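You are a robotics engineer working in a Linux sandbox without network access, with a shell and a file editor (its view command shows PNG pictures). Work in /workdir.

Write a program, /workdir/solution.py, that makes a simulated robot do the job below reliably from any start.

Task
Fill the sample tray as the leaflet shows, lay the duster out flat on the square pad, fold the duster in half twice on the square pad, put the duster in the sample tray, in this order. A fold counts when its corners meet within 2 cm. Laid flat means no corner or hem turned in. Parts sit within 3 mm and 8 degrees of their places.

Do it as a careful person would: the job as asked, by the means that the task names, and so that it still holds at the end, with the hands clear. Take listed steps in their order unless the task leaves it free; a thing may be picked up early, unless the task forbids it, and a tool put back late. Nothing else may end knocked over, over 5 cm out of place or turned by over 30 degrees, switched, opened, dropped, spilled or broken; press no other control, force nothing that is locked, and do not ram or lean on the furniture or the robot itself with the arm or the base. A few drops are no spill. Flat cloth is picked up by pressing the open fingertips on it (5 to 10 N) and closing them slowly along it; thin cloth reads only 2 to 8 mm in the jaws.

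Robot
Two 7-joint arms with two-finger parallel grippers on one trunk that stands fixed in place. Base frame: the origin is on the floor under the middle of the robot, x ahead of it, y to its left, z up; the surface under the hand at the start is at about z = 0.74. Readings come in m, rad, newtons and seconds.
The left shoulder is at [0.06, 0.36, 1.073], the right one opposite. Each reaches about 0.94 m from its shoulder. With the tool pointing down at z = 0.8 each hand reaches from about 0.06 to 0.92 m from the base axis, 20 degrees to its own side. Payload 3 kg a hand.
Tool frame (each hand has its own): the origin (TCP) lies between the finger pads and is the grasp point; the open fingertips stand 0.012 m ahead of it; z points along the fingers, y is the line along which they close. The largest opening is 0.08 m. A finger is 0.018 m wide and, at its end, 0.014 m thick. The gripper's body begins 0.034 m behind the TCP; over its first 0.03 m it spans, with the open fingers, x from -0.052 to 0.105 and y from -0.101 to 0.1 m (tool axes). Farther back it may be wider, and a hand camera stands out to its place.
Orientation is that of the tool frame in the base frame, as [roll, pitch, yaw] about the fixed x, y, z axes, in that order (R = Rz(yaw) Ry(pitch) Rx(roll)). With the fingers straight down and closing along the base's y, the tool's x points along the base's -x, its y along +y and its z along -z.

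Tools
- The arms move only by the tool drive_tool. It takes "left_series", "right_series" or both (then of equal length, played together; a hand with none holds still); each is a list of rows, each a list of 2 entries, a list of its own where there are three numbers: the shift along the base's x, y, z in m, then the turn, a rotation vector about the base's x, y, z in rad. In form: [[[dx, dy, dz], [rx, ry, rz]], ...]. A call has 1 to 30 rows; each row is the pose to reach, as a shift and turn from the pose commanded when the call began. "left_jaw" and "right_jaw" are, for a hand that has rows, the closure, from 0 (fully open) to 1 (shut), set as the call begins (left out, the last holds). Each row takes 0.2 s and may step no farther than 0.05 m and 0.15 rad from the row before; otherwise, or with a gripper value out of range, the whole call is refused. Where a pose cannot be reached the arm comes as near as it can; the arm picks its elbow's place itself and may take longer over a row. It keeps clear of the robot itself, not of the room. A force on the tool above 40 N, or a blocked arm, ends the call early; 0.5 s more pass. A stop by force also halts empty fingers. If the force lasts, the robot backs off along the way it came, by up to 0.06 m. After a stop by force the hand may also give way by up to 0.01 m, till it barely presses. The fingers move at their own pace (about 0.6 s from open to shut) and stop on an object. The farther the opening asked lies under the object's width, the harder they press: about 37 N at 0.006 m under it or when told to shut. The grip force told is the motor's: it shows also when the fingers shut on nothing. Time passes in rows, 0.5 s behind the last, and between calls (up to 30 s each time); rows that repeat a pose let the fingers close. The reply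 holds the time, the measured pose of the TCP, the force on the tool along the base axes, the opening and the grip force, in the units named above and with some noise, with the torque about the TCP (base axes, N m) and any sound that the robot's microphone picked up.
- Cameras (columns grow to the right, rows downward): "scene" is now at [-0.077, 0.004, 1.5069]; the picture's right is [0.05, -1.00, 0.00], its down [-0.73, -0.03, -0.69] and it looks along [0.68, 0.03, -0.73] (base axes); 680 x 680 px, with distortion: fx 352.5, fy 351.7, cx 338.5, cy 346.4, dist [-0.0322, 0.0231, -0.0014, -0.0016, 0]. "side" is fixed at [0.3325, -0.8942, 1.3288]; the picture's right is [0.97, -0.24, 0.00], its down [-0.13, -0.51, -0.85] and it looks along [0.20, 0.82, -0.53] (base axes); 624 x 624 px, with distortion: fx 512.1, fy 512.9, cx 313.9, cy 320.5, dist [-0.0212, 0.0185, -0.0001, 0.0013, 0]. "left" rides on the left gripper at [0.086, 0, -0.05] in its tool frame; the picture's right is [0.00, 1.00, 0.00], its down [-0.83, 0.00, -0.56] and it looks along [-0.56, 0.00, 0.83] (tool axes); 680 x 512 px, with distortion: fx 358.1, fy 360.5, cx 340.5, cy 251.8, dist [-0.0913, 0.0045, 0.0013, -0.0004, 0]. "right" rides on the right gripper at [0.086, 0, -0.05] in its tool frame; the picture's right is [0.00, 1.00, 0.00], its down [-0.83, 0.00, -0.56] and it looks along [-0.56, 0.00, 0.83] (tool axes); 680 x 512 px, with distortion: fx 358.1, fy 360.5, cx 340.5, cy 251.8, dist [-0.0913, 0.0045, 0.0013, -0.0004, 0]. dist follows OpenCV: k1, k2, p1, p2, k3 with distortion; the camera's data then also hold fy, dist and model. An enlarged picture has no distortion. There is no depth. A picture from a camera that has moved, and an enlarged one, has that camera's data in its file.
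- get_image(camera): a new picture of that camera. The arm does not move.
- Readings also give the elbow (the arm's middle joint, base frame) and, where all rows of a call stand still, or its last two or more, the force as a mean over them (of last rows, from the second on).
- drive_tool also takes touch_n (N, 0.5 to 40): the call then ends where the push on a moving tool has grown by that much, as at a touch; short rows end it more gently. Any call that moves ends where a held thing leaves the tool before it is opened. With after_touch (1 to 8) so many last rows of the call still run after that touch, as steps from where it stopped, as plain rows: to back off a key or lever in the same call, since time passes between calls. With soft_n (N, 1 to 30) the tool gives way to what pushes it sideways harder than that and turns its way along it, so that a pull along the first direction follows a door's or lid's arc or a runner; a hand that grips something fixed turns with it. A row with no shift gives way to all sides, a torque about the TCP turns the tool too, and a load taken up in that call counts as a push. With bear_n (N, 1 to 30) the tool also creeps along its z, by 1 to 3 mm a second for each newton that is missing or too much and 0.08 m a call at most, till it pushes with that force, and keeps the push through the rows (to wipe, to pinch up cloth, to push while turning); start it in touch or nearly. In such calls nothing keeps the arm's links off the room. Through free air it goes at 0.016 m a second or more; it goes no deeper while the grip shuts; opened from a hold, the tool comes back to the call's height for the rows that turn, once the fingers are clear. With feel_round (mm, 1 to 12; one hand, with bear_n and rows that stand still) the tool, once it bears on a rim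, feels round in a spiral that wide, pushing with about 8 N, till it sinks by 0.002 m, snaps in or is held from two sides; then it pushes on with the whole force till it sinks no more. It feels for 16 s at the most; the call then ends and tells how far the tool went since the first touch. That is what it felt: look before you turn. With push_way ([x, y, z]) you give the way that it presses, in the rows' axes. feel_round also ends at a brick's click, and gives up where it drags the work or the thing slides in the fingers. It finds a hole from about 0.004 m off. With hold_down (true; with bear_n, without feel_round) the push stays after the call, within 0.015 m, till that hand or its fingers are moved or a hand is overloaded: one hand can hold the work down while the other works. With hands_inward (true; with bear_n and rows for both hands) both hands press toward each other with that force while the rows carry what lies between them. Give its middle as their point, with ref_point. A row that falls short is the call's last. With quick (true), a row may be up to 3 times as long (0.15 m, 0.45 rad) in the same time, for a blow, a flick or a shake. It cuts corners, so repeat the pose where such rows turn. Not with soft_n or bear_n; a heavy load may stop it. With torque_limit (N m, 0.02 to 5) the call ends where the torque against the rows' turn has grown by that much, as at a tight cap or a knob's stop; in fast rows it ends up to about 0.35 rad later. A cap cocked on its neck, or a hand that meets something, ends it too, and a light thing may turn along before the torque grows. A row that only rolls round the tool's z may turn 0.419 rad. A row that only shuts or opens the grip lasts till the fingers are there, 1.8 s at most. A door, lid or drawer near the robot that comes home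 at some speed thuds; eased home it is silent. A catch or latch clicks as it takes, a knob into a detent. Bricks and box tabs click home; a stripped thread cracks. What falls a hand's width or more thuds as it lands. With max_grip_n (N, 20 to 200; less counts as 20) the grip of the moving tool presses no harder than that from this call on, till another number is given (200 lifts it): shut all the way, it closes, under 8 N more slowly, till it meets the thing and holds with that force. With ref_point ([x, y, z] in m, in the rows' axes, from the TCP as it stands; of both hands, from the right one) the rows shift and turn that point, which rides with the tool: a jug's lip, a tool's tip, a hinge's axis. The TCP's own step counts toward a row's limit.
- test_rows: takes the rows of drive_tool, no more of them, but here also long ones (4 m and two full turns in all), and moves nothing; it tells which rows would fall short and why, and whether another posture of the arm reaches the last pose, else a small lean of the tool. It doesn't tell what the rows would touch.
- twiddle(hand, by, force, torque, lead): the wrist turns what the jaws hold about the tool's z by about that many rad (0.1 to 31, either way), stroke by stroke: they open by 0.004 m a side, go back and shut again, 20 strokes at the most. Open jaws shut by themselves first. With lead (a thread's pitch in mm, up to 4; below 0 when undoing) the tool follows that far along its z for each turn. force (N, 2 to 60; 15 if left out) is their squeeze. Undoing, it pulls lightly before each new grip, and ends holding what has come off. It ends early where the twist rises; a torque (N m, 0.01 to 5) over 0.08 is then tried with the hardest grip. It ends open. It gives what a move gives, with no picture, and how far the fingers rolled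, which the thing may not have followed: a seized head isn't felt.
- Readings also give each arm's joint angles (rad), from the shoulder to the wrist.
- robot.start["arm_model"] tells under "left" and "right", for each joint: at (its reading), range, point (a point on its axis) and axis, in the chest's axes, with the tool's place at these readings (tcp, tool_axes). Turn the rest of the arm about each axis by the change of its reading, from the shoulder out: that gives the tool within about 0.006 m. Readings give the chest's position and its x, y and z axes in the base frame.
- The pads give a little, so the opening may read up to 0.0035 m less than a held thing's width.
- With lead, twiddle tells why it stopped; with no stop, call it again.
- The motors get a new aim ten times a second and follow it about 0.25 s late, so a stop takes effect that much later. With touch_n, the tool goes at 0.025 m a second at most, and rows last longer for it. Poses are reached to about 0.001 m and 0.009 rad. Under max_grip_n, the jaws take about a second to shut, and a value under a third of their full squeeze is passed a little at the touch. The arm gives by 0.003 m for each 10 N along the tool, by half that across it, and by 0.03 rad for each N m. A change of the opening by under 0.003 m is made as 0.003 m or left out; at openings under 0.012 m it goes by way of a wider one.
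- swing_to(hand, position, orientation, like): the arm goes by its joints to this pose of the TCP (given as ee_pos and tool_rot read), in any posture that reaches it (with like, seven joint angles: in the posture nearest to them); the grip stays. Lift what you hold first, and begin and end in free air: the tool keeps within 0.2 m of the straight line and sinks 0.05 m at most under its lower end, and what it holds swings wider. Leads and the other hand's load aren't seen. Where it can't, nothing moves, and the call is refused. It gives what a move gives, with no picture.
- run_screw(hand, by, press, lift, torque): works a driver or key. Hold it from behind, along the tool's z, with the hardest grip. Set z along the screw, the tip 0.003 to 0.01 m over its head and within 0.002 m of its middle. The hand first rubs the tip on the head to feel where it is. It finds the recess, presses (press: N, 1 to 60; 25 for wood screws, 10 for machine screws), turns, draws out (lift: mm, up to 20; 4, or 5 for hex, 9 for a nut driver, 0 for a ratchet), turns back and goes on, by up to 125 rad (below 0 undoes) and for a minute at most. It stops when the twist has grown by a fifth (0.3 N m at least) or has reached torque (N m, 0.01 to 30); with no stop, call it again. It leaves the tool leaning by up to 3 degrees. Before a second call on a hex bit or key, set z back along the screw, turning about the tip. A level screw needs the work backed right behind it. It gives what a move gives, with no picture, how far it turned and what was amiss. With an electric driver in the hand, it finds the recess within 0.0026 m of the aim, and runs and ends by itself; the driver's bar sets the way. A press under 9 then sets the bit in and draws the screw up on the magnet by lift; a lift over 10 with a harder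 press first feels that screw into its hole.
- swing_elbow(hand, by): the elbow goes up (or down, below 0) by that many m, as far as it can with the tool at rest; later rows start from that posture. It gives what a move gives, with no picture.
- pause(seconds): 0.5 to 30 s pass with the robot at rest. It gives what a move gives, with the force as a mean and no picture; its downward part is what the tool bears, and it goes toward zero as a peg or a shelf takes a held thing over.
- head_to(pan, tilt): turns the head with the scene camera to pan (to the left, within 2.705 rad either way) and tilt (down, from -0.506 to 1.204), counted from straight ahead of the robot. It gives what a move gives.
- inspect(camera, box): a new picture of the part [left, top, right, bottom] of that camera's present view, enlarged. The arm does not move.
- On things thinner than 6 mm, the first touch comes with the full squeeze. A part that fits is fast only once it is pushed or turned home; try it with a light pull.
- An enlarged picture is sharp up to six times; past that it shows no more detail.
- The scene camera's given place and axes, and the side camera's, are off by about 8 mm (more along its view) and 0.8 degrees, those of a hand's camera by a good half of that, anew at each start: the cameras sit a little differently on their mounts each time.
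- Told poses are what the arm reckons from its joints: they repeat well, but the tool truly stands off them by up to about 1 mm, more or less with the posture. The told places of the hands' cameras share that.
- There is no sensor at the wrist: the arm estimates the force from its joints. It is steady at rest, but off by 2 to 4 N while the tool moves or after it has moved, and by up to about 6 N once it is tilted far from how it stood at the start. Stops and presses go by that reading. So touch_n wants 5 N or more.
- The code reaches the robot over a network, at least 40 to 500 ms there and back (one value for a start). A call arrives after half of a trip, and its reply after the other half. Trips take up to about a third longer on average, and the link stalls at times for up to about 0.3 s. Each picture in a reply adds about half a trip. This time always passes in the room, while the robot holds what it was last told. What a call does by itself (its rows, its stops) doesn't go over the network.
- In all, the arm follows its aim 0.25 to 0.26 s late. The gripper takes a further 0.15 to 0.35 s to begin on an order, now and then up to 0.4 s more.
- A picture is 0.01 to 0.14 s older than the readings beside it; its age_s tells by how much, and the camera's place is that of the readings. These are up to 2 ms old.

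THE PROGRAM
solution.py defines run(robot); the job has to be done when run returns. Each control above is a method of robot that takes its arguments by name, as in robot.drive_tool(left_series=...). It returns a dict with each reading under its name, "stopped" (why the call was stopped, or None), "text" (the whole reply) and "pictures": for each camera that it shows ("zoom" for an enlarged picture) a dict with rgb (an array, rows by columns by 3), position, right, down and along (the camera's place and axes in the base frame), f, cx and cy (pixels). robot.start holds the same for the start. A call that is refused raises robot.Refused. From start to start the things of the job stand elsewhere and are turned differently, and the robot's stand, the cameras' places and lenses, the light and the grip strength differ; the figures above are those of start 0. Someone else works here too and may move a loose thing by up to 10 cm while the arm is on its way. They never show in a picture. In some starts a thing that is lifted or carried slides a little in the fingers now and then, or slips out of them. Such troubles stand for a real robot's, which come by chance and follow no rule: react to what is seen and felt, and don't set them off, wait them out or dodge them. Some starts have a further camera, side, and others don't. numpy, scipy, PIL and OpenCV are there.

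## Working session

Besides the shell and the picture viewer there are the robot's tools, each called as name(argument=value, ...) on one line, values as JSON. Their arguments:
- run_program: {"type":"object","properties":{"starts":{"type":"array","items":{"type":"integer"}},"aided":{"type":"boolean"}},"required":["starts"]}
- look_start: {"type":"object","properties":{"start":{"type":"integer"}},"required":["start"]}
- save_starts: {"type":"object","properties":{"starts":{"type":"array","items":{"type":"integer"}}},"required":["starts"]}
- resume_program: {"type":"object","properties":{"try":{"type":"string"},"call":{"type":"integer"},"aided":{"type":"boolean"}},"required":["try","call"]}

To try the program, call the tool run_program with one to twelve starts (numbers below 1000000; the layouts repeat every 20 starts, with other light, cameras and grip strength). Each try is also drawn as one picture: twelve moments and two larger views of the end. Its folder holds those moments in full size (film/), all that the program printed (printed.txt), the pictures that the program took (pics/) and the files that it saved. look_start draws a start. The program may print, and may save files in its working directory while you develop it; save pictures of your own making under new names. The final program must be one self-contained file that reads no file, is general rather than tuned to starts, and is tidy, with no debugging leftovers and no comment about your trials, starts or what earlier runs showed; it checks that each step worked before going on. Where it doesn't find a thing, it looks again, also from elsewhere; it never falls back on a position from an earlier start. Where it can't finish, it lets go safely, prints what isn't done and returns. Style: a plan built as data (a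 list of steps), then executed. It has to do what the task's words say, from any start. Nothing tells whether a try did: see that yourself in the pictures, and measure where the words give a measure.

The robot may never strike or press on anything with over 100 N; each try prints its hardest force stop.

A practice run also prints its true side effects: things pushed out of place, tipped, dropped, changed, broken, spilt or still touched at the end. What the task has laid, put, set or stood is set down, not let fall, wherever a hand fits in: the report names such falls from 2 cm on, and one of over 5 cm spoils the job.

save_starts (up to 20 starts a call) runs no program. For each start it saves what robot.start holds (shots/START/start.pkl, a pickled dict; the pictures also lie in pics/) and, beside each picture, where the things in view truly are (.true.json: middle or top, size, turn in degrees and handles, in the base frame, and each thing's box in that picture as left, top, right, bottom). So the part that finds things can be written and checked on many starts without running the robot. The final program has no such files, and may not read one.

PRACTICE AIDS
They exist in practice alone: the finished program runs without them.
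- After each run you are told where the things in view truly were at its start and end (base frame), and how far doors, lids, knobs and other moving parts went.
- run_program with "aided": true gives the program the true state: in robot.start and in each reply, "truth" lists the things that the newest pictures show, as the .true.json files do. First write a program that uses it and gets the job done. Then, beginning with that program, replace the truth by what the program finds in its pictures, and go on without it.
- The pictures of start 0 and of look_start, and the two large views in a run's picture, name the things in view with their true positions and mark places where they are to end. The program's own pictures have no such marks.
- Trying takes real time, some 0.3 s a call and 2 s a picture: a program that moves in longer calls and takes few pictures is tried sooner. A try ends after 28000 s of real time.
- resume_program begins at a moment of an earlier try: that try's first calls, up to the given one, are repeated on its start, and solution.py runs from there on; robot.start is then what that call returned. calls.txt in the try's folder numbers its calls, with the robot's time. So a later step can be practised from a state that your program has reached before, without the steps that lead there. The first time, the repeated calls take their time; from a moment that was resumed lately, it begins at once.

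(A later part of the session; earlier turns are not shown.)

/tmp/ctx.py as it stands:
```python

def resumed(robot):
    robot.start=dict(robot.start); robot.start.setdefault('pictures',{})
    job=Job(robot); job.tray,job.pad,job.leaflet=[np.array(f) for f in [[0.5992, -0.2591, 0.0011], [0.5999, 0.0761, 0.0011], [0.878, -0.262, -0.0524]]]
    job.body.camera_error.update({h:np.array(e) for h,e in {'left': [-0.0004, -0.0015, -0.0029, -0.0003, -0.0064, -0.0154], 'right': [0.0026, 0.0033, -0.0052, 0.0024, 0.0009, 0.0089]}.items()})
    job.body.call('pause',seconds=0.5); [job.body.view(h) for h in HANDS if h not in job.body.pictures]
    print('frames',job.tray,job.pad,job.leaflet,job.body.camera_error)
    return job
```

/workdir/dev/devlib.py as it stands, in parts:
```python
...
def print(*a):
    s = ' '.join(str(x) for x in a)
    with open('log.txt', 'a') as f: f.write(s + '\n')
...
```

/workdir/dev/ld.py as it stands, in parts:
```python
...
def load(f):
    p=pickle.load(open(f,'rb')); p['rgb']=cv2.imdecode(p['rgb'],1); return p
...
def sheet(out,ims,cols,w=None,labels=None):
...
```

```bash
cd /workdir; cat src/d_survey.py src/f_shape.py src/g_cloth.py
```

```text
# ---------------------------------------------------------------- getting one's bearings

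class Job:
    """The robot and what it has found out so far."""

    def __init__(self, robot):
        self.body = Body(robot)
        self.tray = self.pad = self.leaflet = None


def rise(job, hands, z):
    """Lift those of the hands that are under z straight up."""
    low = {hand: [job.body.pose(hand).level(z)] for hand in hands if job.body.pose(hand).position[2] < z - 0.005}
    if low:
        job.body.drive(low)


def resting_pose(hand):
    position = [0.38, OUTWARD[hand] * 0.60, 1.03]
    return Pose(position, -OUTWARD[hand] * 0.7)


def park(job, *hands):
    away = [hand for hand in hands if distance(job.body.pose(hand).position, resting_pose(hand).position) > 0.02]
    if away:
        rise(job, away, 0.87)
        job.body.drive({hand: [resting_pose(hand)] for hand in away}, opening=MAX_OPENING)


def look_from(job, hand, pose):
    pose = eased(hand, pose)
    if pose is None or not job.body.move(hand, pose, opening=MAX_OPENING):
        raise Trouble(f"the {hand} camera cannot get to its viewpoint")
    return job.body.view(hand)


def find_furniture(job):
    """Find the tray, the pad and the leaflet roughly, with the head's camera."""
    park(job, *HANDS)
    for pan, tilt in ((0.0, 0.87), (-0.3, 0.8), (0.3, 0.8), (0.0, 1.0)):
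        job.body.call("head_to", pan=pan, tilt=tilt)
        view = job.body.view("scene")
        found = spot_tray(view), spot_pad(view), spot_leaflet(view)
        if all(frame is not None for frame in found):
            job.tray, job.pad, job.leaflet = found
            return
    raise Trouble("the tray, the pad and the leaflet are not all in sight")


def sight_marks(job, hand, see, frame, z, viewpoints):
    """Look at a thing from several sides, which tells both its frame and how the hand's camera sits."""
    sightings = []
    for target, height, yaw, slant in viewpoints:
        view = look_from(job, hand, looking_pose(at_height(placed(target, frame), z), height, yaw, slant))
        places, pixels = see(view, frame)
        if len(places) >= 4:
            sightings.append((view.picture, places, pixels))
    fit = calibrate(sightings, frame, z) if len(sightings) >= 3 else None
    if fit is None:
        raise Trouble(f"the views of the {hand} camera do not agree")
    job.body.camera_error[hand] = fit[0]
    return fit[1]


def measure_pad(job):
    park(job, "right")
    job.pad = sight_marks(job, "left", see_pad_corners, job.pad, PAD_Z, (
        ((0.0, 0.12), 0.38, 0.9, 0.15), ((0.05, 0.0), 0.38, 0.0, 0.15),
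        ((-0.08, -0.03), 0.36, -1.5, 0.15), ((0.10, -0.03), 0.36, -1.5, 0.15)))


def measure_tray(job):
    park(job, "left")
    job.tray = sight_marks(job, "right", see_rings, job.tray, TRAY_PLATE_Z, (
        ((-0.105, 0.0), 0.25, -1.1, 0.2), ((-0.09, 0.06), 0.22, 0.0, 0.25), ((-0.09, -0.07), 0.22, 0.0, 0.25),
        ((-0.09, 0.0), 0.22, 1.5, 0.25)))


# ---------------------------------------------------------------- seeing the duster

DUSTER_SIDE = 0.267
DUSTER_HUE = np.radians(54)
CLOTH_Z = TABLE_Z + 0.004
FINGERS_ROW, FINGERS_GAP = 0.70, (0.30, 0.68)
Corner = namedtuple("Corner", "place inward clean index")
Edge = namedtuple("Edge", "start end")


def orange_patch(view, grid, z):
    """The largest patch of the duster's colour on a grid, holes filled."""
    points = grid.points(z)
    colour = lab(cv2.GaussianBlur(view.sample(points), (0, 0), 0.8))
    chroma = (colour[..., 1] + 1j * colour[..., 2]) * np.exp(-1j * DUSTER_HUE)
    mask = (chroma.real - 2 * np.abs(chroma.imag) > 15) & view.shows(points)
    labels, count = ndimage.label(ndimage.binary_opening(ndimage.binary_closing(mask), iterations=2))
    if count == 0:
        return mask & False
    return ndimage.binary_fill_holes(labels == 1 + np.argmax(np.bincount(labels.ravel())[1:]))


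def clear_of_fingers(view, points, margin=6):
    """Which points a hand's camera shows beside its own open fingers."""
    column, row = np.moveaxis(view.project(points) / view.size, -1, 0)
    return view.shows(points, margin) & ((row < FINGERS_ROW) | ((column > FINGERS_GAP[0]) & (column < FINGERS_GAP[1])))


class Shape:
    """The duster's outline seen from above: points anticlockwise, a step apart."""

    STEP = 0.002

    def __init__(self, mask, grid):
        self.area = float(mask.sum()) * grid.cell ** 2
        self.middle = grid.place(np.argwhere(mask).mean(0))
        contour = max(cv2.findContours(np.uint8(mask), cv2.RETR_EXTERNAL, cv2.CHAIN_APPROX_NONE)[0], key=len)
        points = grid.place(ndimage.gaussian_filter1d(contour[:, 0, ::-1].astype(float), 1.5, axis=0, mode="wrap"))
        if cv2.contourArea(np.float32(points), oriented=True) < 0:
            points = points[::-1]
        points = np.vstack([points, points[:1]])
        run = np.r_[0, np.cumsum(np.linalg.norm(np.diff(points, axis=0), axis=1))]
        even = np.arange(0, run[-1], self.STEP)
        self.points = np.column_stack([np.interp(even, run, points[:, i]) for i in range(2)])
        self.corners = self._corners()

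    def stretch(self, index, first, last):
        """The outline's points from first to last m on from an index (back, if below 0)."""
        steps = np.arange(round(abs(first) / self.STEP), round(abs(last) / self.STEP) + 1) * int(np.sign(last))
        return self.points[(index + steps) % len(self.points)]

    def inward(self, index):
        return normal(unit(self.stretch(index, 0, 0.012)[-1] - self.stretch(index, 0, -0.012)[-1]))

    def _corners(self):
        """The outline's tips; clean is 1 for a sharp right angle between straight sides."""
        ahead, behind = ((np.roll(self.points, k, 0) - self.points) @ [1, 1j] for k in (-12, 12))
        angle = np.angle(behind / ahead) % (2 * np.pi)
        corners = []
        for index in np.flatnonzero((angle < 2.3) & (angle == ndimage.minimum_filter1d(angle, 21, mode="wrap"))):
            sides = [self.stretch(index, 0.008, way * 0.045) for way in (1, -1)]
            lines = [(side.mean(0), unit(side[len(side) // 2:].mean(0) - side[:len(side) // 2].mean(0)))
                     for side in sides]
            wobble = max(np.std(side @ normal(line[1])) for side, line in zip(sides, lines))
            blunt = distance(crossing(*lines), self.points[index])
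            askew = np.arcsin(np.clip(lines[0][1] @ lines[1][1], -1, 1))
            clean = np.exp(-(askew / 0.35) ** 2 - (blunt / 0.008) ** 2 - (wobble / 0.0025) ** 2)
            place = crossing(*lines) if blunt < 0.006 else self.points[index]
            corners.append(Corner(place, unit(lines[0][1] + lines[1][1]), float(clean), int(index)))
        return corners

    def straight_from(self, corner, way, slack=0.012):
        """The far end of the straight stretch of outline that leaves a corner, and its index."""
        side = self.stretch(corner.index, 0, way * 1.1 * DUSTER_SIDE) - corner.place
        reach = np.linalg.norm(side, axis=1)
        first = heading(bearing(corner.inward) - way * np.pi / 4)
        good = [i for i in range(10, len(side)) if reach[i] < DUSTER_SIDE + 0.01 and unit(side[i]) @ first > 0.9
                and np.abs(side[:i] @ normal(unit(side[i]))).max() < slack]
        last = max(good, key=lambda i: reach[i], default=10)
        return corner.place + side[last], (corner.index + way * last) % len(self.points)

    def farthest_from(self, place):
        return int(np.argmax(np.linalg.norm(self.points - place[:2], axis=1)))


def duster_shape(view, near, half=0.36, z=CLOTH_Z, cell=0.001):
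    grid = Grid(near, half, cell)
    mask = orange_patch(view, grid, z)
    return Shape(mask, grid) if mask.sum() * cell ** 2 > 0.0012 else None


# ---------------------------------------------------------------- handling the duster

PINCH_OPENING = 0.035
PINCH_FORCE = 7
PINCH_Z = TABLE_Z + 0.019
HOVER_Z = TABLE_Z + 0.075


def other(hand):
    return HANDS[hand == "left"]


def spot_duster(job):
    """Where the duster lies, roughly, by the head's camera."""
    park(job, *HANDS)
    for pan in (0.0, 0.45, -0.45):
        job.body.call("head_to", pan=pan, tilt=0.87)
        shape = duster_shape(job.body.view("scene"), WORK_MIDDLE + [0, 0.2], WORK_HALF, cell=0.003)
        if shape and shape.area > 0.006:
            return shape.middle
    raise Trouble("the duster is not in sight")


def look_at_duster(job, near):
    """The duster's whole outline, seen from above by the left camera."""
    for attempt in range(4):
        rise(job, HANDS, 0.86)
        yaw = -np.pi / 2 + 0.5 * (attempt % 2)
        pose = eased("left", looking_pose(at_height(near + heading(yaw) * 0.07, TABLE_Z), 0.45, yaw, 0.15))
        aside = eased("right", Pose([job.pad[0] - 0.08, min(job.pad[1], near[1]) - 0.42, 0.95], np.pi / 2))
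        if pose and job.body.drive({"left": [pose], "right": [aside]}, opening=MAX_OPENING):
            view = job.body.view("left")
            shape = duster_shape(view, near)
            if shape and shape.area > 0.006:
                if clear_of_fingers(view, at_height(shape.points, CLOTH_Z)).all():
                    return shape
                near = (shape.points.min(0) + shape.points.max(0)) / 2
                continue
        near = spot_duster(job)
    raise Trouble("the duster cannot be seen whole")


def pinch_pose(hand, place, closing, like=None):
    """A pose over place whose fingers close along a direction, both tips level; None if out of reach."""
    like = easy_yaw(hand, place) if like is None else like
    yaw = nearest_angle(bearing(closing) + np.pi / 2, like, np.pi)
    return eased(hand, Pose(at_height(place, PINCH_Z), yaw), heading(yaw), most=0.4)


def holds(job, hand):
    return 0.0008 < job.body.opening(hand) < 0.025


def pinch(job, poses, opening=PINCH_OPENING):
    """Press the open fingertips on the cloth and close them along it."""
    body = job.body
    rise(job, poses, HOVER_Z)
    body.drive({hand: [pose.level(HOVER_Z)] for hand, pose in poses.items()}, opening=opening)
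    body.drive({hand: [pose.level(PINCH_Z + 0.012), pose] for hand, pose in poses.items()}, step=0.025)
    body.stay(poses, 4, bear_n=PINCH_FORCE)
    body.stay(poses, 2, opening=0.0, bear_n=PINCH_FORCE)
    body.drive({hand: [body.pose(hand).shifted(UP * 0.03)] for hand in poses}, step=0.015, opening=0.0)
    if not all(holds(job, hand) for hand in poses):
        raise Trouble("the pinch took no cloth")


def carry(job, routes, step=0.03, settle=0):
    """Move the hands that hold the cloth, leaning them where the reach asks for it."""
    routes = {hand: [eased(hand, pose) or pose for pose in poses] for hand, poses in routes.items()}
    if not job.body.drive(routes, step=step, settle=settle) or not all(holds(job, hand) for hand in routes):
        raise Trouble("the duster slipped or the hands were stopped")


def let_go(job, hands):
    job.body.stay(hands, 2, opening=PINCH_OPENING)
    rise(job, hands, HOVER_Z)


def in_line(middle, along, span, z, lean=0.0):
    """Poses for both hands, span apart along a direction that runs from the right hand to the left."""
    yaw = nearest_angle(bearing(along), np.pi / 2)
    return {hand: Pose(at_height(middle + along * OUTWARD[hand] * span / 2, z),
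                       yaw - np.pi * (hand == "left"), along * OUTWARD[hand] * lean) for hand in HANDS}


def hand_span(job):
    return distance(*(job.body.pose(hand).position for hand in HANDS))


def pull_taut(job, most):
    """Draw the hands apart till the cloth between them is taut."""
    poses = {hand: job.body.pose(hand) for hand in HANDS}
    along = unit(poses["left"].position - poses["right"].position)
    more = (most - hand_span(job)) / 2
    if more > 0.002:
        job.body.drive({hand: [pose.shifted(along * OUTWARD[hand] * more)] for hand, pose in poses.items()},
                       step=0.005, touch_n=5)
    return hand_span(job) - 0.008


def lift_and_trail(job, shape):
    """Hang the duster from one hand and lay it down in a trail, whose tip is a corner."""
    corner = max(shape.corners, key=lambda c: c.clean, default=None)
    options = []
    if corner and corner.clean > 0.3:
        end, index = max((shape.straight_from(corner, way, 0.006) for way in (1, -1)),
                         key=lambda found: distance(found[0], corner.place))
        steps = min(max(distance(end, corner.place) - 0.015, 0.015), 0.09) / shape.STEP
        way = np.sign(nearest_angle(index - corner.index, 0, len(shape.points)))
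        options.append(int(corner.index + way * steps) % len(shape.points))
    options += list(np.argsort(-np.linalg.norm(shape.points - shape.middle, axis=1))[::10])
    poses = (pinch_pose("left", shape.points[i] + shape.inward(i) * 0.014, shape.inward(i)) for i in options)
    pose = next((pose for pose in poses if pose), None)
    if pose is None:
        raise Trouble("the duster is out of reach")
    pinch(job, {"left": pose})
    x, y = np.clip(job.pad[0] - 0.05, 0.43, 0.52), job.pad[1]
    yaw = nearest_angle(-np.pi / 2, pose.yaw)
    carry(job, {"left": [Pose(at_height((pose.position[:2] + shape.middle) / 2, 0.95), pose.yaw),
                         Pose(at_height(shape.middle, 1.15), pose.yaw), Pose([x, y - 0.12, 1.15], yaw)]},
          step=0.04, settle=3)
    carry(job, {"left": [Pose([x, y - 0.10, 1.11], yaw), Pose([x, y + 0.20, 0.81], yaw),
                         Pose([x, y + 0.27, 0.785], yaw)]})


def spread_across(job):
    """Take the trail's tip too, stretch the duster between the hands and lay it down toward the back."""
    held = job.body.pose("left").position[:2]
    view = look_from(job, "right", looking_pose(at_height(held - [0, 0.27], TABLE_Z), 0.30, np.pi / 2, 0.35))
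    shape = duster_shape(view, held - [0, 0.2], 0.25)
    if shape is None:
        raise Trouble("the duster's trail is not in sight")
    index = shape.farthest_from(held)
    tip = shape.points[index]
    inward = unit(shape.points[np.linalg.norm(shape.points - tip, axis=1) < 0.04].mean(0) - tip)
    pose = pinch_pose("right", tip + inward * 0.02, normal(inward), np.pi / 2)
    if pose is None:
        raise Trouble("the trail's tip is out of reach")
    pinch(job, {"right": pose})
    span = distance(held, pose.position[:2]) - 0.02
    x, y, across = max(job.pad[0] - 0.19, 0.34), job.pad[1] + 0.03, np.array([0.0, 1.0])
    carry(job, {hand: [job.body.pose(hand).level(0.87), pose]
                for hand, pose in in_line(np.array([x, y]), across, span, 1.02).items()})
    span = pull_taut(job, 0.40)
    job.body.robot.cloth('taut')
    legs = [in_line(np.array([x + ahead, y]), across, span, z) for ahead, z in ((0, 1.01), (0.24, 0.78), (0.28, 0.77))]
    carry(job, {hand: [leg[hand] for leg in legs] for hand in HANDS})
    let_go(job, HANDS)
    return np.array([x + 0.17, y])


def best_edge(shape):
    """Pinch poses for both hands on the longest straight edge that starts at a clean corner, or None."""
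    options = []
    for corner in (corner for corner in shape.corners if corner.clean > 0.25):
        for way in (1, -1):
            end, _ = shape.straight_from(corner, way)
            length, along = distance(end, corner.place), unit(end - corner.place)
            inward = normal(along) * way
            partner = max((c.clean for c in shape.corners if distance(c.place, end) < 0.02), default=0)
            places = sorted((corner.place + along * 0.016, end - along * 0.016), key=lambda place: -place[1])
            poses = {hand: pinch_pose(hand, place + inward * 0.028, inward, -OUTWARD[hand] * np.pi / 2)
                     for hand, place in zip(HANDS, places)}
            if length > 0.17 and abs(along[1]) > 0.4 and all(poses.values()):
                options.append((length + 0.1 * (corner.clean + partner), poses, inward))
    return max(options, key=lambda option: option[0])[1:] if options else None


def lay_out(job, poses, inward):
    """Lift the duster by an edge and draw it down onto the pad, the free edge first."""
    pinch(job, poses)
    back = np.array([np.sign(inward[0]), 0.0])
    across, span = np.array([0.0, 1.0]), hand_span(job)
    start = job.pad[:2] + back * 0.18
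    start[0] = max(start[0], 0.33)
    middle = np.mean([pose.position[:2] for pose in poses.values()], 0)
    along = unit(poses["left"].position[:2] - poses["right"].position[:2])
    legs = [in_line(middle + inward * 0.1, along, span, 0.92), in_line(start, across, span, 1.04)]
    carry(job, {hand: [leg[hand] for leg in legs] for hand in HANDS}, settle=2)
    span = min(pull_taut(job, DUSTER_SIDE - 0.03) + 0.004, DUSTER_SIDE - 0.032)
    job.body.robot.cloth('hung')
    legs = [in_line(start, across, span, 1.015), in_line(job.pad[:2] - back * 0.085, across, span, 0.785),
            in_line(job.pad[:2] - back * 0.118, across, span, 0.775),
            in_line(job.pad[:2] - back * 0.112, across, span, PINCH_Z)]
    carry(job, {hand: [leg[hand] for leg in legs] for hand in HANDS})
    job.body.robot.cloth('laid')
    job.body.stay(HANDS, 3, bear_n=4)
    job.body.stay(HANDS, 3, opening=PINCH_OPENING, bear_n=4)
    rise(job, HANDS, HOVER_Z)
```

```bash
cd /workdir; cat dev/x.py dev/devlib.py dev/e5.py dev/mk.sh dev/rs.sh dev/last.sh dev/pics.py dev/looks.py dev/ld.py
```

```text
def snap(job,tag):
    s=look_at_duster(job,job.pad[:2]); job.body.robot.cloth(tag); print('  SHAPE',round(s.area/DUSTER_SIDE**2,2),[(c.place,round(c.clean,2)) for c in s.corners]); return s
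def cams(job,hands=HANDS,scene=True):
    b=job.body
    for h in hands: b.call('get_image',camera=h)
def corner_pose(hand,place,inward,depth,lean=0.15):
    p=pinch_pose(hand,place+inward*depth,inward,-OUTWARD[hand]*np.pi/2)
    q=Pose(p.position,p.yaw,-heading(p.yaw)*lean)
    return q if np.linalg.norm(p.lean)<lean and in_reach(hand,q) else p
def pair(poses,middle,along,span,z):
    was=bearing(poses['left'].position-poses['right'].position); t=nearest_angle(bearing(along)-was,0)
    return {h:Pose(at_height(middle+along*OUTWARD[h]*span/2,z),p.yaw+t,placed(p.lean,(0,0,t))) for h,p in poses.items()}
def route(legs): return {h:[l[h] for l in legs] for h in legs[0]}
def pinch_seq(job,poses,opening,force=7,pics=False):
    body=job.body
    rise(job, poses, HOVER_Z)
    body.drive({hand: [pose.level(HOVER_Z)] for hand, pose in poses.items()}, opening=opening)
    body.drive({hand: [pose.level(PINCH_Z + 0.008)] for hand, pose in poses.items()}, step=0.025)
    for h,p in poses.items():
        body.move(h,p); body.stay([h],3,bear_n=force)
        if pics: cams(job,[h])
        body.stay([h],2,opening=0.0,bear_n=force)
        body.move(h,body.pose(h).shifted(UP*0.006),opening=0.0)
    body.drive({hand: [body.pose(hand).shifted(UP * 0.02)] for hand in poses}, step=0.015, opening=0.0)
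    if pics: cams(job,poses)
    return all(holds(job,h) for h in poses)
def spread(job,poses,outs,wide=0.06,force=5,pics=True):
    b=job.body
    b.drive({h:[p.level(0.80)] for h,p in poses.items()},opening=0.0)
    b.drive({h:[p.level(0.759)] for h,p in poses.items()},step=0.02)
    b.stay(poses,4,bear_n=force)
    if pics: cams(job,poses)
    for w in (wide/3,wide*2/3,wide):
        b.drive({h:[b.pose(h).shifted([*(outs[h]*wide/6),0])] for h in poses},step=0.004,opening=w,bear_n=force)
    b.robot.cloth('spread')
    if pics: cams(job,poses)
    rise(job,poses,0.80)
def quad(s):
    (cx,cy),(w,h),a=cv2.minAreaRect(np.float32(s.points)); a=nearest_angle(np.radians(a),0,np.pi/2)
    loc=placed(s.points-[cx,cy],(0,0,-a)); lo,hi=loc.min(0),loc.max(0)
    return np.array([cx,cy,a]),(hi-lo)/2
def down(job,poses,opening,force=4,z=0.759):
    b=job.body
    rise(job,poses,0.79)
    b.drive({h:[p.level(0.79)] for h,p in poses.items()},opening=opening)
    b.drive({h:[p.level(z)] for h,p in poses.items()},step=0.02)
    if force: b.stay(poses,4,bear_n=force)
def slide(job,shifts,force=4,step=0.01,**k):
    b=job.body
    if force: k['bear_n']=force
    return b.drive({h:[b.pose(h).shifted([*d,0])] for h,d in shifts.items()},step=step,**k)
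def four(s):
    f,h=quad(s); box=placed(SQUARE*h,f)
    return np.array([min((c.place for c in s.corners),key=lambda p:distance(p,q)) for q in box])
def pinch2(job,poses,openings,force=7):
    b=job.body
    rise(job,poses,0.79)
    b.drive({h:[p.level(0.79)] for h,p in poses.items()},opening=0.04)
    for h in poses: b.stay([h],1,opening=openings[h])
    b.drive({h:[p.level(0.759)] for h,p in poses.items()},step=0.02)
    b.stay(poses,4,bear_n=force); cams(job,poses)
    b.stay(poses,2,opening=0.0,bear_n=force)
    b.drive({h:[b.pose(h).shifted(UP*0.012)] for h in poses},step=0.006,opening=0.0); cams(job,poses)
def arc(a,c,height,n=10,z_end=None):
    out=[]
    for t in np.linspace(0,1,n+1)[1:]:
        s=(1-np.cos(np.pi*t))/2*0.5+t*0.5
        p=a.toward(c,s); out.append(p.shifted(UP*height*np.sin(np.pi*t)))
    return out
def brush(job,poses,way,length,z,opening=0.0):
    b=job.body
    rise(job,poses,0.79)
    b.drive({h:[p.level(0.79),p.level(z),p.level(z).shifted([*(way*length),0]),p.level(0.79).shifted([*(way*length),0])] for h,p in poses.items()},opening=opening,step=0.02)
def meet(robot,tag):
    t=robot.thing('duster'); c=np.array(t['own_corners']); print('  TRUE',tag,t['lies_open'],t['top_z'],t['own_corners'],'box',t['corners'],[round(distance(c[i],c[j]),3) for i in range(4) for j in range(i)])
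def pinch1(job,poses,o,force=7,pics=True):
    b=job.body
    rise(job,poses,0.80)
    b.drive({h:[p.level(0.80)] for h,p in poses.items()},opening=o)
    b.drive({h:[p.level(0.761)] for h,p in poses.items()},step=0.02)
    b.stay(poses,4,bear_n=force)
    b.stay(poses,2,opening=0.0,bear_n=force)
    b.drive({h:[b.pose(h).shifted(UP*0.012)] for h in poses},step=0.006,opening=0.0)
    if pics: cams(job,poses)

# ======================= development only =======================
import os, pickle, time, traceback
_print = print
_log = []
def print(*a):
    s = ' '.join(str(x) for x in a)
    with open('log.txt', 'a') as f: f.write(s + '\n')
np.set_printoptions(precision=4, suppress=True, linewidth=200)
_KNOWN = ('clock','left_','right_','chest','head pan','left joints','right joints','taken')
class Spy:
    def __init__(s, robot):
        s._r = robot; s.start = robot.start; s.Refused = robot.Refused; s.n = 0; s.truth = robot.start.get('truth'); s.last=dict(robot.start); s.npic=0
    def __getattr__(s, name):
        f = getattr(s._r, name)
        def g(**k):
            try: r = f(**k)
            except s.Refused as e:
                print('   REFUSED', name, e); raise
            s.n += 1
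            s.last.update({a:b for a,b in r.items() if a!='pictures'})
            if r.get('truth'): s.truth = r['truth']
            extra = [l for l in r['text'].split('\n') if not l.startswith(_KNOWN) and 'times; it has' not in l]
            hs = [h for h in HANDS if h + '_series' in k]
            opts = {a: (round(b,3) if isinstance(b,float) else b) for a, b in k.items() if 'series' not in a}
            line = f"   [{s.n}] t={s.last['clock']} {name} {opts}"
            if name != 'test_rows':
                for h in hs: line += f" {h[0].upper()}x{len(k[h+'_series'])} {r[h+'_ee_pos']} F{r[h+'_wrist_force']} o={r[h+'_opening']}/{r[h+'_finger_force']}"
            for c, p in r.get('pictures', {}).items():
                pickle.dump(dict(p, rgb=cv2.imencode('.png', p['rgb'])[1], cam=k.get('camera'), truth=s.truth), open(f'p{s.n:03d}.pkl', 'wb'))
            print(line, *extra)
            return r
        return g
    def thing(s, name, key=None):
        for t in s.truth or []:
            if t['name'] == name and (key is None or key in t): return t
    def cloth(s, tag=''):
        t = s.thing('duster')
        if t:
            c = np.array(t['own_corners'])
            print('  TRUE', tag, 'open', t['lies_open'], 'top', t['top_z'], t['own_corners'], 'd01,12,23,30,02,13', [round(distance(c[i], c[j]), 3) for i, j in ((0,1),(1,2),(2,3),(3,0),(0,2),(1,3))])
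        return t
def dev(fn):
    def run(robot):
        t0 = time.time()
        try: fn(Spy(robot))
        except Exception:
            print(traceback.format_exc()); _print('EXC', traceback.format_exc()[-300:])
        print('real', time.time() - t0)
    return run
@dev
def run(robot):
    job=Job(robot); b=job.body
    find_furniture(job); near=spot_duster(job); measure_tray(job); measure_pad(job)
    print('frames',job.tray,job.pad,job.leaflet,b.camera_error)
    for i in range(4):
        shape=look_at_duster(job,near); robot.cloth(f'look{i}')
        print('  SHAPE',round(shape.area/0.28**2,2),[(c.place,round(c.clean,2)) for c in shape.corners])
        if shape.area>0.93*0.28**2 and i>1: break
        try:
            edge=best_edge(shape)
            if edge: print('LAY',edge); lay_out(job,*edge); near=job.pad[:2]
            else: print('TRAIL'); lift_and_trail(job,shape); robot.cloth('kite'); near=spread_across(job)
        except Trouble as t:
            print('TROUBLE',t); let_go(job,HANDS); near=spot_duster(job)
    else: look_at_duster(job,near); robot.cloth('end')
#!/bin/bash
cat "$@" > /workdir/solution.py
#!/bin/bash
# rs.sh run_dir experiment.py
cd /workdir; python dev/ctx.py $1 > /tmp/ctx.py; cat src/*.py dev/devlib.py /tmp/ctx.py $2 > solution.py; python -c "import solution"
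#!/bin/bash
d=$(ls -d /workdir/runs/* | tail -1); date +%T; grep -E "TRUE|SHAPE|real|Error|Trouble|TROUBLE|stopped|reach|NOTE$1" $d/log.txt | cut -c1-${2:-200}
import sys
from ld import *
d=sorted(glob.glob('/workdir/runs/*'))[-1] if sys.argv[1]=='-' else '/workdir/runs/'+sys.argv[1]
cols,w=int(sys.argv[2]),int(sys.argv[3])
fs=sorted(glob.glob(d+'/p[0-9]*.pkl'))
if len(sys.argv)>4: fs=[f for f in fs if eval(sys.argv[4],{'n':int(f[-7:-4])})]
ims=[load(f)['rgb'] for f in fs]
sheet('a.png',[im[20:,90:590] if im.shape[:2]==(512,680) and load(f)["f"]<380 else im for im,f in zip(ims,fs)],cols,w,[f[-7:-4] for f in fs])
import sys,re
from t3 import *
def errs(d):
    for l in open(d+'/log.txt'):
        if l.startswith('frames'):
            m=re.findall(r"'(left|right)': array\(\[([^\]]*)\]",l)
            return {h:np.array([float(x) for x in v.split(',')]) for h,v in m}
def looks(d,half=0.24,px=300):
    E=errs(d); out=[]; L=open(d+'/log.txt').read().split('\n'); last=None; on=False
    pad=np.array(truth0(int(d.split('start')[1]))['square pad']['top'][:2])
    for l in L:
        if l.startswith('frames'): on=True
        m=re.match(r"\s+\[(\d+)\].*(get_image|inspect) \{'camera': '(left|right)'",l)
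        if m and on:
            p=load(f'{d}/p{int(m[1]):03d}.pkl'); v=View(p,E[m[3]]); t=thing(p,'duster')
            c=np.array(t['centre'][:2]) if t else pad
            sh=duster_shape(v,c); im,P=draw(v,sh,c,half,px)
            if t:
                for q in t['own_corners']: cv2.drawMarker(im,P(np.array(q)),(255,0,255),0,6)
            out.append((im[::-1,::-1],f"{d.split('start')[1]}:{m[1]}{m[3][0]} {t['lies_open'] if t else ''} {sh.area/0.0713 if sh else 0:.2f}"))
    return out
if __name__=='__main__':
    n=int(sys.argv[2]); px=int(sys.argv[3]); ims=[];lb=[]
    for s in sys.argv[4:]:
        o=looks(f'/workdir/runs/{sys.argv[1]}_start{s}',px=px)
        o=o[:n] if n>0 else o[n:]
        o+=[(np.zeros((px,px,3)),'')]*(abs(n)-len(o))
        ims+=[a for a,b in o]; lb+=[b for a,b in o]
    sheet('a.png',ims,abs(n),None,lb)
import sys,pickle,glob,os,cv2,numpy as np
sys.path.insert(0,'/workdir')
def source(*names):
    g={}
    for f in sorted(glob.glob('/workdir/src/*.py')):
        if not names or os.path.basename(f)[0] in names: exec(compile(open(f).read(),f,'exec'),g)
    return g
def load(f):
    p=pickle.load(open(f,'rb')); p['rgb']=cv2.imdecode(p['rgb'],1); return p
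def thing(p,name,key=None):
    for t in p['truth'] or []:
        if t['name']==name and (key is None or key in t): return t
def sheet(out,ims,cols,w=None,labels=None):
    r=[]
    for i,im in enumerate(ims):
        im=np.clip(im,0,255).astype(np.uint8)
        if im.ndim==2: im=np.dstack([im]*3)
        im=np.ascontiguousarray(im[...,::-1])
        if w: im=cv2.resize(im,(w,int(im.shape[0]*w/im.shape[1])),interpolation=cv2.INTER_AREA if w<im.shape[1] else cv2.INTER_CUBIC)
        if labels: cv2.putText(im,str(labels[i]),(3,13),0,0.45,(0,0,0),3);cv2.putText(im,str(labels[i]),(3,13),0,0.45,(0,255,255),1)
        r.append(im)
    h=max(i.shape[0] for i in r); ww=max(i.shape[1] for i in r)
    r=[cv2.copyMakeBorder(i,0,h-i.shape[0],0,ww-i.shape[1],0) for i in r]
    while len(r)%cols: r.append(r[0]*0)
    cv2.imwrite('/workdir/view/'+out,np.vstack([np.hstack(r[i:i+cols]) for i in range(0,len(r),cols)]))
np.set_printoptions(precision=4,suppress=True,linewidth=200)
import json
def truth0(s):
    out={}
    for f in sorted(glob.glob(f'/workdir/shots/{s%20}/pics/*.true.json')):
        d=json.load(open(f))
        for t in (d if isinstance(d,list) else d.get('things',d)):
            out.setdefault(t['name'],{}).update(t)
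    return out
```

View /workdir/start0/pics/000_scene.png

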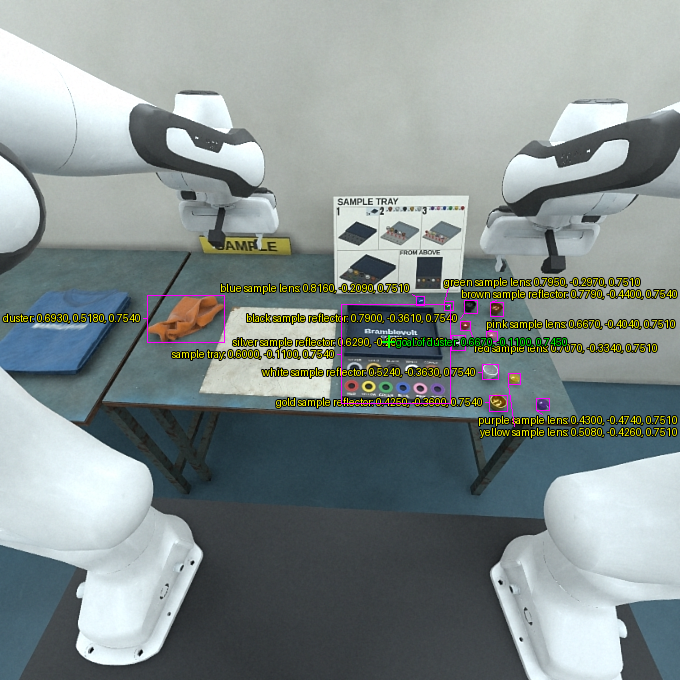

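```bash
cd /workdir; cat dev/t3.py dev/ctx.py dev/e4.py; python - <<'E'
import json,glob
for f in sorted(glob.glob('shots/0/pics/*scene*.true.json')):
    d=json.load(open(f))
    for t in (d if isinstance(d,list) else d.get('things',d)): print(json.dumps(t)[:420])
E
ls runs; du -sh runs; df -h /workdir | tail -1
```

```text
from ld import *
g=source(); globals().update(g)
def draw(v,sh,near,half=0.25,px=420):
    G=Grid(near,half,2*half/px); im=np.ascontiguousarray(np.clip(v.sample(G.points(CLOTH_Z)),0,255).astype(np.uint8))
    P=lambda xy: tuple(int(a) for a in G.index(xy)[::-1])
    if sh:
        for p in sh.points[::3]: cv2.circle(im,P(p),0,(0,0,255),-1)
        for c in sh.corners:
            cv2.circle(im,P(c.place),int(2+6*c.clean),(0,255,0) if c.clean>0.25 else (255,255,255),1)
    return im,P
if __name__=='__main__':
    ims=[]
    for s in range(20):
        st=pickle.load(open(f'/workdir/shots/{s}/start.pkl','rb')); d=truth0(s)['duster']
        v=View(st['pictures']['left']); sh=duster_shape(v,np.array(d['centre'][:2]))
        im,P=draw(v,sh,d['centre'],0.17,300)
        for c in d['own_corners']: cv2.drawMarker(im,P(np.array(c)),(255,0,255),0,6)
        ims.append(im[::-1,::-1])
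    sheet('a.png',ims,5,None,list(range(20)))
import sys,re
for l in open(f'/workdir/runs/{sys.argv[1]}/log.txt'):
    if l.startswith('frames'):
        fr=[[float(x) for x in v.split()] for v in re.findall(r"\[([^\]]*)\]",l)[:3]]
        E={h:[float(x) for x in v.split(',')] for h,v in re.findall(r"'(left|right)': array\(\[([^\]]*)\]",l)}
        print(f'''
def resumed(robot):
    robot.start=dict(robot.start); robot.start.setdefault('pictures',{{}})
    job=Job(robot); job.tray,job.pad,job.leaflet=[np.array(f) for f in {fr}]
    job.body.camera_error.update({{h:np.array(e) for h,e in {E}.items()}})
    job.body.call('pause',seconds=0.5); [job.body.view(h) for h in HANDS if h not in job.body.pictures]
    print('frames',job.tray,job.pad,job.leaflet,job.body.camera_error)
    return job
''')
        break
def test(b,goals):
    a={}
    for h,ps in goals.items():
        o=b.pose(h); a[h+'_series']=[[(p.position-o.position).tolist(),(p.rotation*o.rotation.inv()).as_rotvec().tolist()] for p in ps]
    return b.robot._r.test_rows(**a)['text'][:230]
@dev
def run(robot):
    b=Body(robot)
    def go(h,*p):
        ok=b.move(h,*p); print('  GO',ok,p[-1].position,round(arm_span(h,p[-1]),3),b.readings[h+'_joint angles'],b.readings[h+'_elbow'],b.pose(h).lean)
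    b.move('left',Pose([0.38,0.62,1.05],0))
    # start 7: the table begins at x = 0.42, so these are in free air
    go('right',Pose([0.45,-0.32,0.87],np.pi/2))
    for x in (0.36,0.33,0.315,0.29): go('right',Pose([x,-0.32,0.82],np.pi/2))
    go('right',Pose([0.29,-0.32,0.765],np.pi/2))
    go('right',Pose([0.29,-0.32,0.86],np.pi/2))
    go('right',Pose([0.29,-0.37,0.86],0))
    go('right',Pose([0.5,-0.4,0.87],0))
    for lean in (0,0.17,0.35,0.52,0.7,0.85):
        for yaw in (0,):
            best=None
            for r in np.arange(0.76,0.92,0.005):
                p=Pose([0.06+r,-0.36,0.765],yaw,(-lean,0))
                t=test(b,{'right':[p.at([0.7,-0.36,0.8]),p]})
                if 'short' in t: break
                best=p
            print('lean',lean,best and (best.position[0]-0.06,arm_span('right',best)),t)
    for px,py in ((0.6,0.225),(0.6,-0.025),(0.45,0.125)):
        b.drive({'left':[Pose([px,py+0.2,0.9],-np.pi/2)],'right':[Pose([px,py-0.2,0.9],np.pi/2)]})
        for ang in (90,45,20,0,135,160,180):
            for tilt in (0,0.2,0.4):
                u=heading(np.radians(ang)); out=[]
                for sgn in (-1,1):
                    c=np.array([px,py])+sgn*0.125*normal(u)
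                    L=Pose([*(c+u*0.058),0.76],np.radians(ang)-np.pi,u*tilt); Rr=Pose([*(c-u*0.058),0.76],np.radians(ang),-u*tilt)
                    t=test(b,{'left':[L.shifted([*(u*0.1),0.1]),L],'right':[Rr.shifted([*(-u*0.1),0.1]),Rr]})
                    out.append('ok' if 'short' not in t else t.replace('hand would fall short','')[:75])
                print('pair',px,py,ang,tilt,out)
{"name": "gold sample reflector", "centre": [0.425, -0.36, 0.754], "size": [0.038, 0.038, 0.029], "yaw": -36.0, "tilt": 0, "foot_top_z": [0.74, 0.769], "box": [489, 395, 507, 411]}
{"name": "white sample reflector", "centre": [0.524, -0.363, 0.754], "size": [0.038, 0.038, 0.029], "yaw": -171.0, "tilt": 0, "foot_top_z": [0.74, 0.769], "box": [482, 364, 498, 379]}
{"name": "silver sample reflector", "centre": [0.629, -0.297, 0.754], "size": [0.038, 0.038, 0.029], "yaw": -92.0, "tilt": 0, "foot_top_z": [0.74, 0.769], "box": [451, 335, 465, 350]}
{"name": "brown sample reflector", "centre": [0.779, -0.44, 0.754], "size": [0.038, 0.038, 0.029], "yaw": -75.0, "tilt": 0, "foot_top_z": [0.74, 0.769], "box": [490, 302, 503, 316]}
{"name": "black sample reflector", "centre": [0.79, -0.361, 0.754], "size": [0.038, 0.038, 0.029], "yaw": -107.0, "tilt": 0, "foot_top_z": [0.74, 0.769], "box": [464, 300, 477, 313]}
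{"name": "blue sample lens", "centre": [0.816, -0.209, 0.751], "size": [0.027, 0.027, 0.021], "yaw": 6.0, "tilt": 0, "foot_top_z": [0.74, 0.761], "box": [416, 296, 424, 305]}
{"name": "pink sample lens", "centre": [0.667, -0.404, 0.751], "size": [0.027, 0.027, 0.021], "yaw": 147.0, "tilt": 0, "foot_top_z": [0.74, 0.761], "box": [486, 331, 497, 341]}
{"name": "red sample lens", "centre": [0.707, -0.334, 0.751], "size": [0.027, 0.027, 0.021], "yaw": 170.0, "tilt": 0, "foot_top_z": [0.74, 0.761], "box": [460, 321, 470, 330]}
{"name": "purple sample lens", "centre": [0.43, -0.474, 0.751], "size": [0.027, 0.027, 0.021], "yaw": 30.0, "tilt": 0, "foot_top_z": [0.74, 0.761], "box": [536, 398, 549, 410]}
{"name": "yellow sample lens", "centre": [0.508, -0.426, 0.751], "size": [0.027, 0.027, 0.021], "yaw": 78.0, "tilt": 0, "foot_top_z": [0.74, 0.761], "box": [508, 373, 520, 384]}
{"name": "green sample lens", "centre": [0.795, -0.297, 0.751], "size": [0.027, 0.027, 0.021], "yaw": 84.0, "tilt": 0, "foot_top_z": [0.74, 0.761], "box": [444, 301, 453, 310]}
{"name": "duster", "centre": [0.693, 0.518, 0.754], "corners": [[0.613, 0.528, 0.744], [0.763, 0.421, 0.751], [0.812, 0.573, 0.741], [0.617, 0.6, 0.772]], "top_z": 0.789, "own_corners": [[0.639, 0.593, 0.741], [0.629, 0.509, 0.741], [0.766, 0.445, 0.742], [0.812, 0.573, 0.741]], "lies_open": 0.36, "box": [147, 295, 224, 342]}
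{"name": "square pad", "top": [0.6, 0.225, 0.742], "size": [0.336, 0.336], "yaw": -90.0}
{"name": "sample tray", "top": [0.667, -0.11, 0.745], "size": [0.26, 0.193], "yaw": -90.0}
{"name": "sample tray", "centre": [0.6, -0.11, 0.754], "size": [0.27, 0.336, 0.028], "yaw": -90.0, "tilt": 0, "foot_top_z": [0.74, 0.768], "box": [341, 304, 450, 403]}
002_start0
003_start1
004_start1
004_start10
004_start2
004_start5
005_start0
005_start11
005_start13
005_start18
005_start3
005_start5
005_start7
005_start9
006_start7
007_start0
007_start10
007_start11
007_start3
007_start5
007_start6
007_start7
007_start8
008_start8
009_start8
010_start8
011_start8
012_start8
013_start8
014_start8
015_start8
016_start8
017_start8
018_start8
019_start8
020_start8
021_start0
022_start8
023_start8
024_start8
025_start8
026_start8
027_start8
553M	runs
/dev/vda        252G  2.1G   80G   3% /
```

```bash
cd /workdir; cat dev/e3.py; cd dev; python - <<'E'
from ld import *
ims=[];lb=[]
for s in (0,3,7,13):
    for n in (14,16):
        p=load(f'/workdir/runs/005_start{s}/p{n:03d}.pkl'); ims.append(p['rgb']); lb.append(f'{s}:{n}')
sheet('a.png',ims,4,460,lb)
ims=[];lb=[]
for s in (0,3,5,7,9,11,13,18):
    for n in (18,20,22):
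        p=load(f'/workdir/runs/005_start{s}/p{n:03d}.pkl'); ims.append(p['rgb']); lb.append(f'{s}:{n}')
sheet('b.png',ims,6,240,lb)
E
```

```text
@dev
def run(robot):
    b=Body(robot)
    print(os.getcwd())
    pad=np.array(robot.thing('square pad')['top']); tray=np.array(robot.thing('sample tray','centre')['centre'])
    print(pad,tray,b.pose('left'),b.pose('right'))
    b.drive({h:[Pose([0.38,OUTWARD[h]*0.62,1.05],0)] for h in HANDS})
    b.call('head_to',pan=bearing(tray-[-0.08,0,0])+0.1,tilt=0.87)
    b.view('scene')
    rings=np.array([tray[0]-0.1,tray[1],0.753])
    for yaw,h,sl in ((0,0.2,0.3),(np.pi/2,0.25,0.2),(-np.pi/2+0.3,0.25,0.2),(0,0.18,CAMERA_TILT)):
        p=looking_pose(rings,h,yaw,sl); print(p,in_reach('right',p))
        b.move('right',p,settle=1); b.view('right')
    b.close_up('right',rings+[0,0.04,0],0.05)
    # parts overview
    for dx in(-0.09,0.1):
        p=looking_pose([tray[0]+dx,tray[1]-0.28,0.75],0.3,0,0.3); print(p,in_reach('right',p))
        b.move('right',b.pose('right').level(1.0),p,settle=1); b.view('right')
    for n in ('white sample reflector','silver sample reflector','green sample lens'):
        t=robot.thing(n)
        if t is None: continue
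        c=np.array(t['centre'])
        p=Pose([c[0]-0.01,c[1],0.83],0); print(n,c,in_reach('right',p))
        if not in_reach('right',p): continue
        b.move('right',p.level(0.87),p,settle=1); b.close_up('right',c,0.035)
    b.move('right',Pose([0.38,-0.62,1.05],0))
    for yaw,h,sl in ((0,0.36,0.15),(-np.pi/2,0.36,0.15),(np.pi/2-0.5,0.36,0.15)):
        p=looking_pose(pad,h,yaw,sl); print(p,in_reach('left',p))
        b.move('left',p,settle=1); b.view('left')
```

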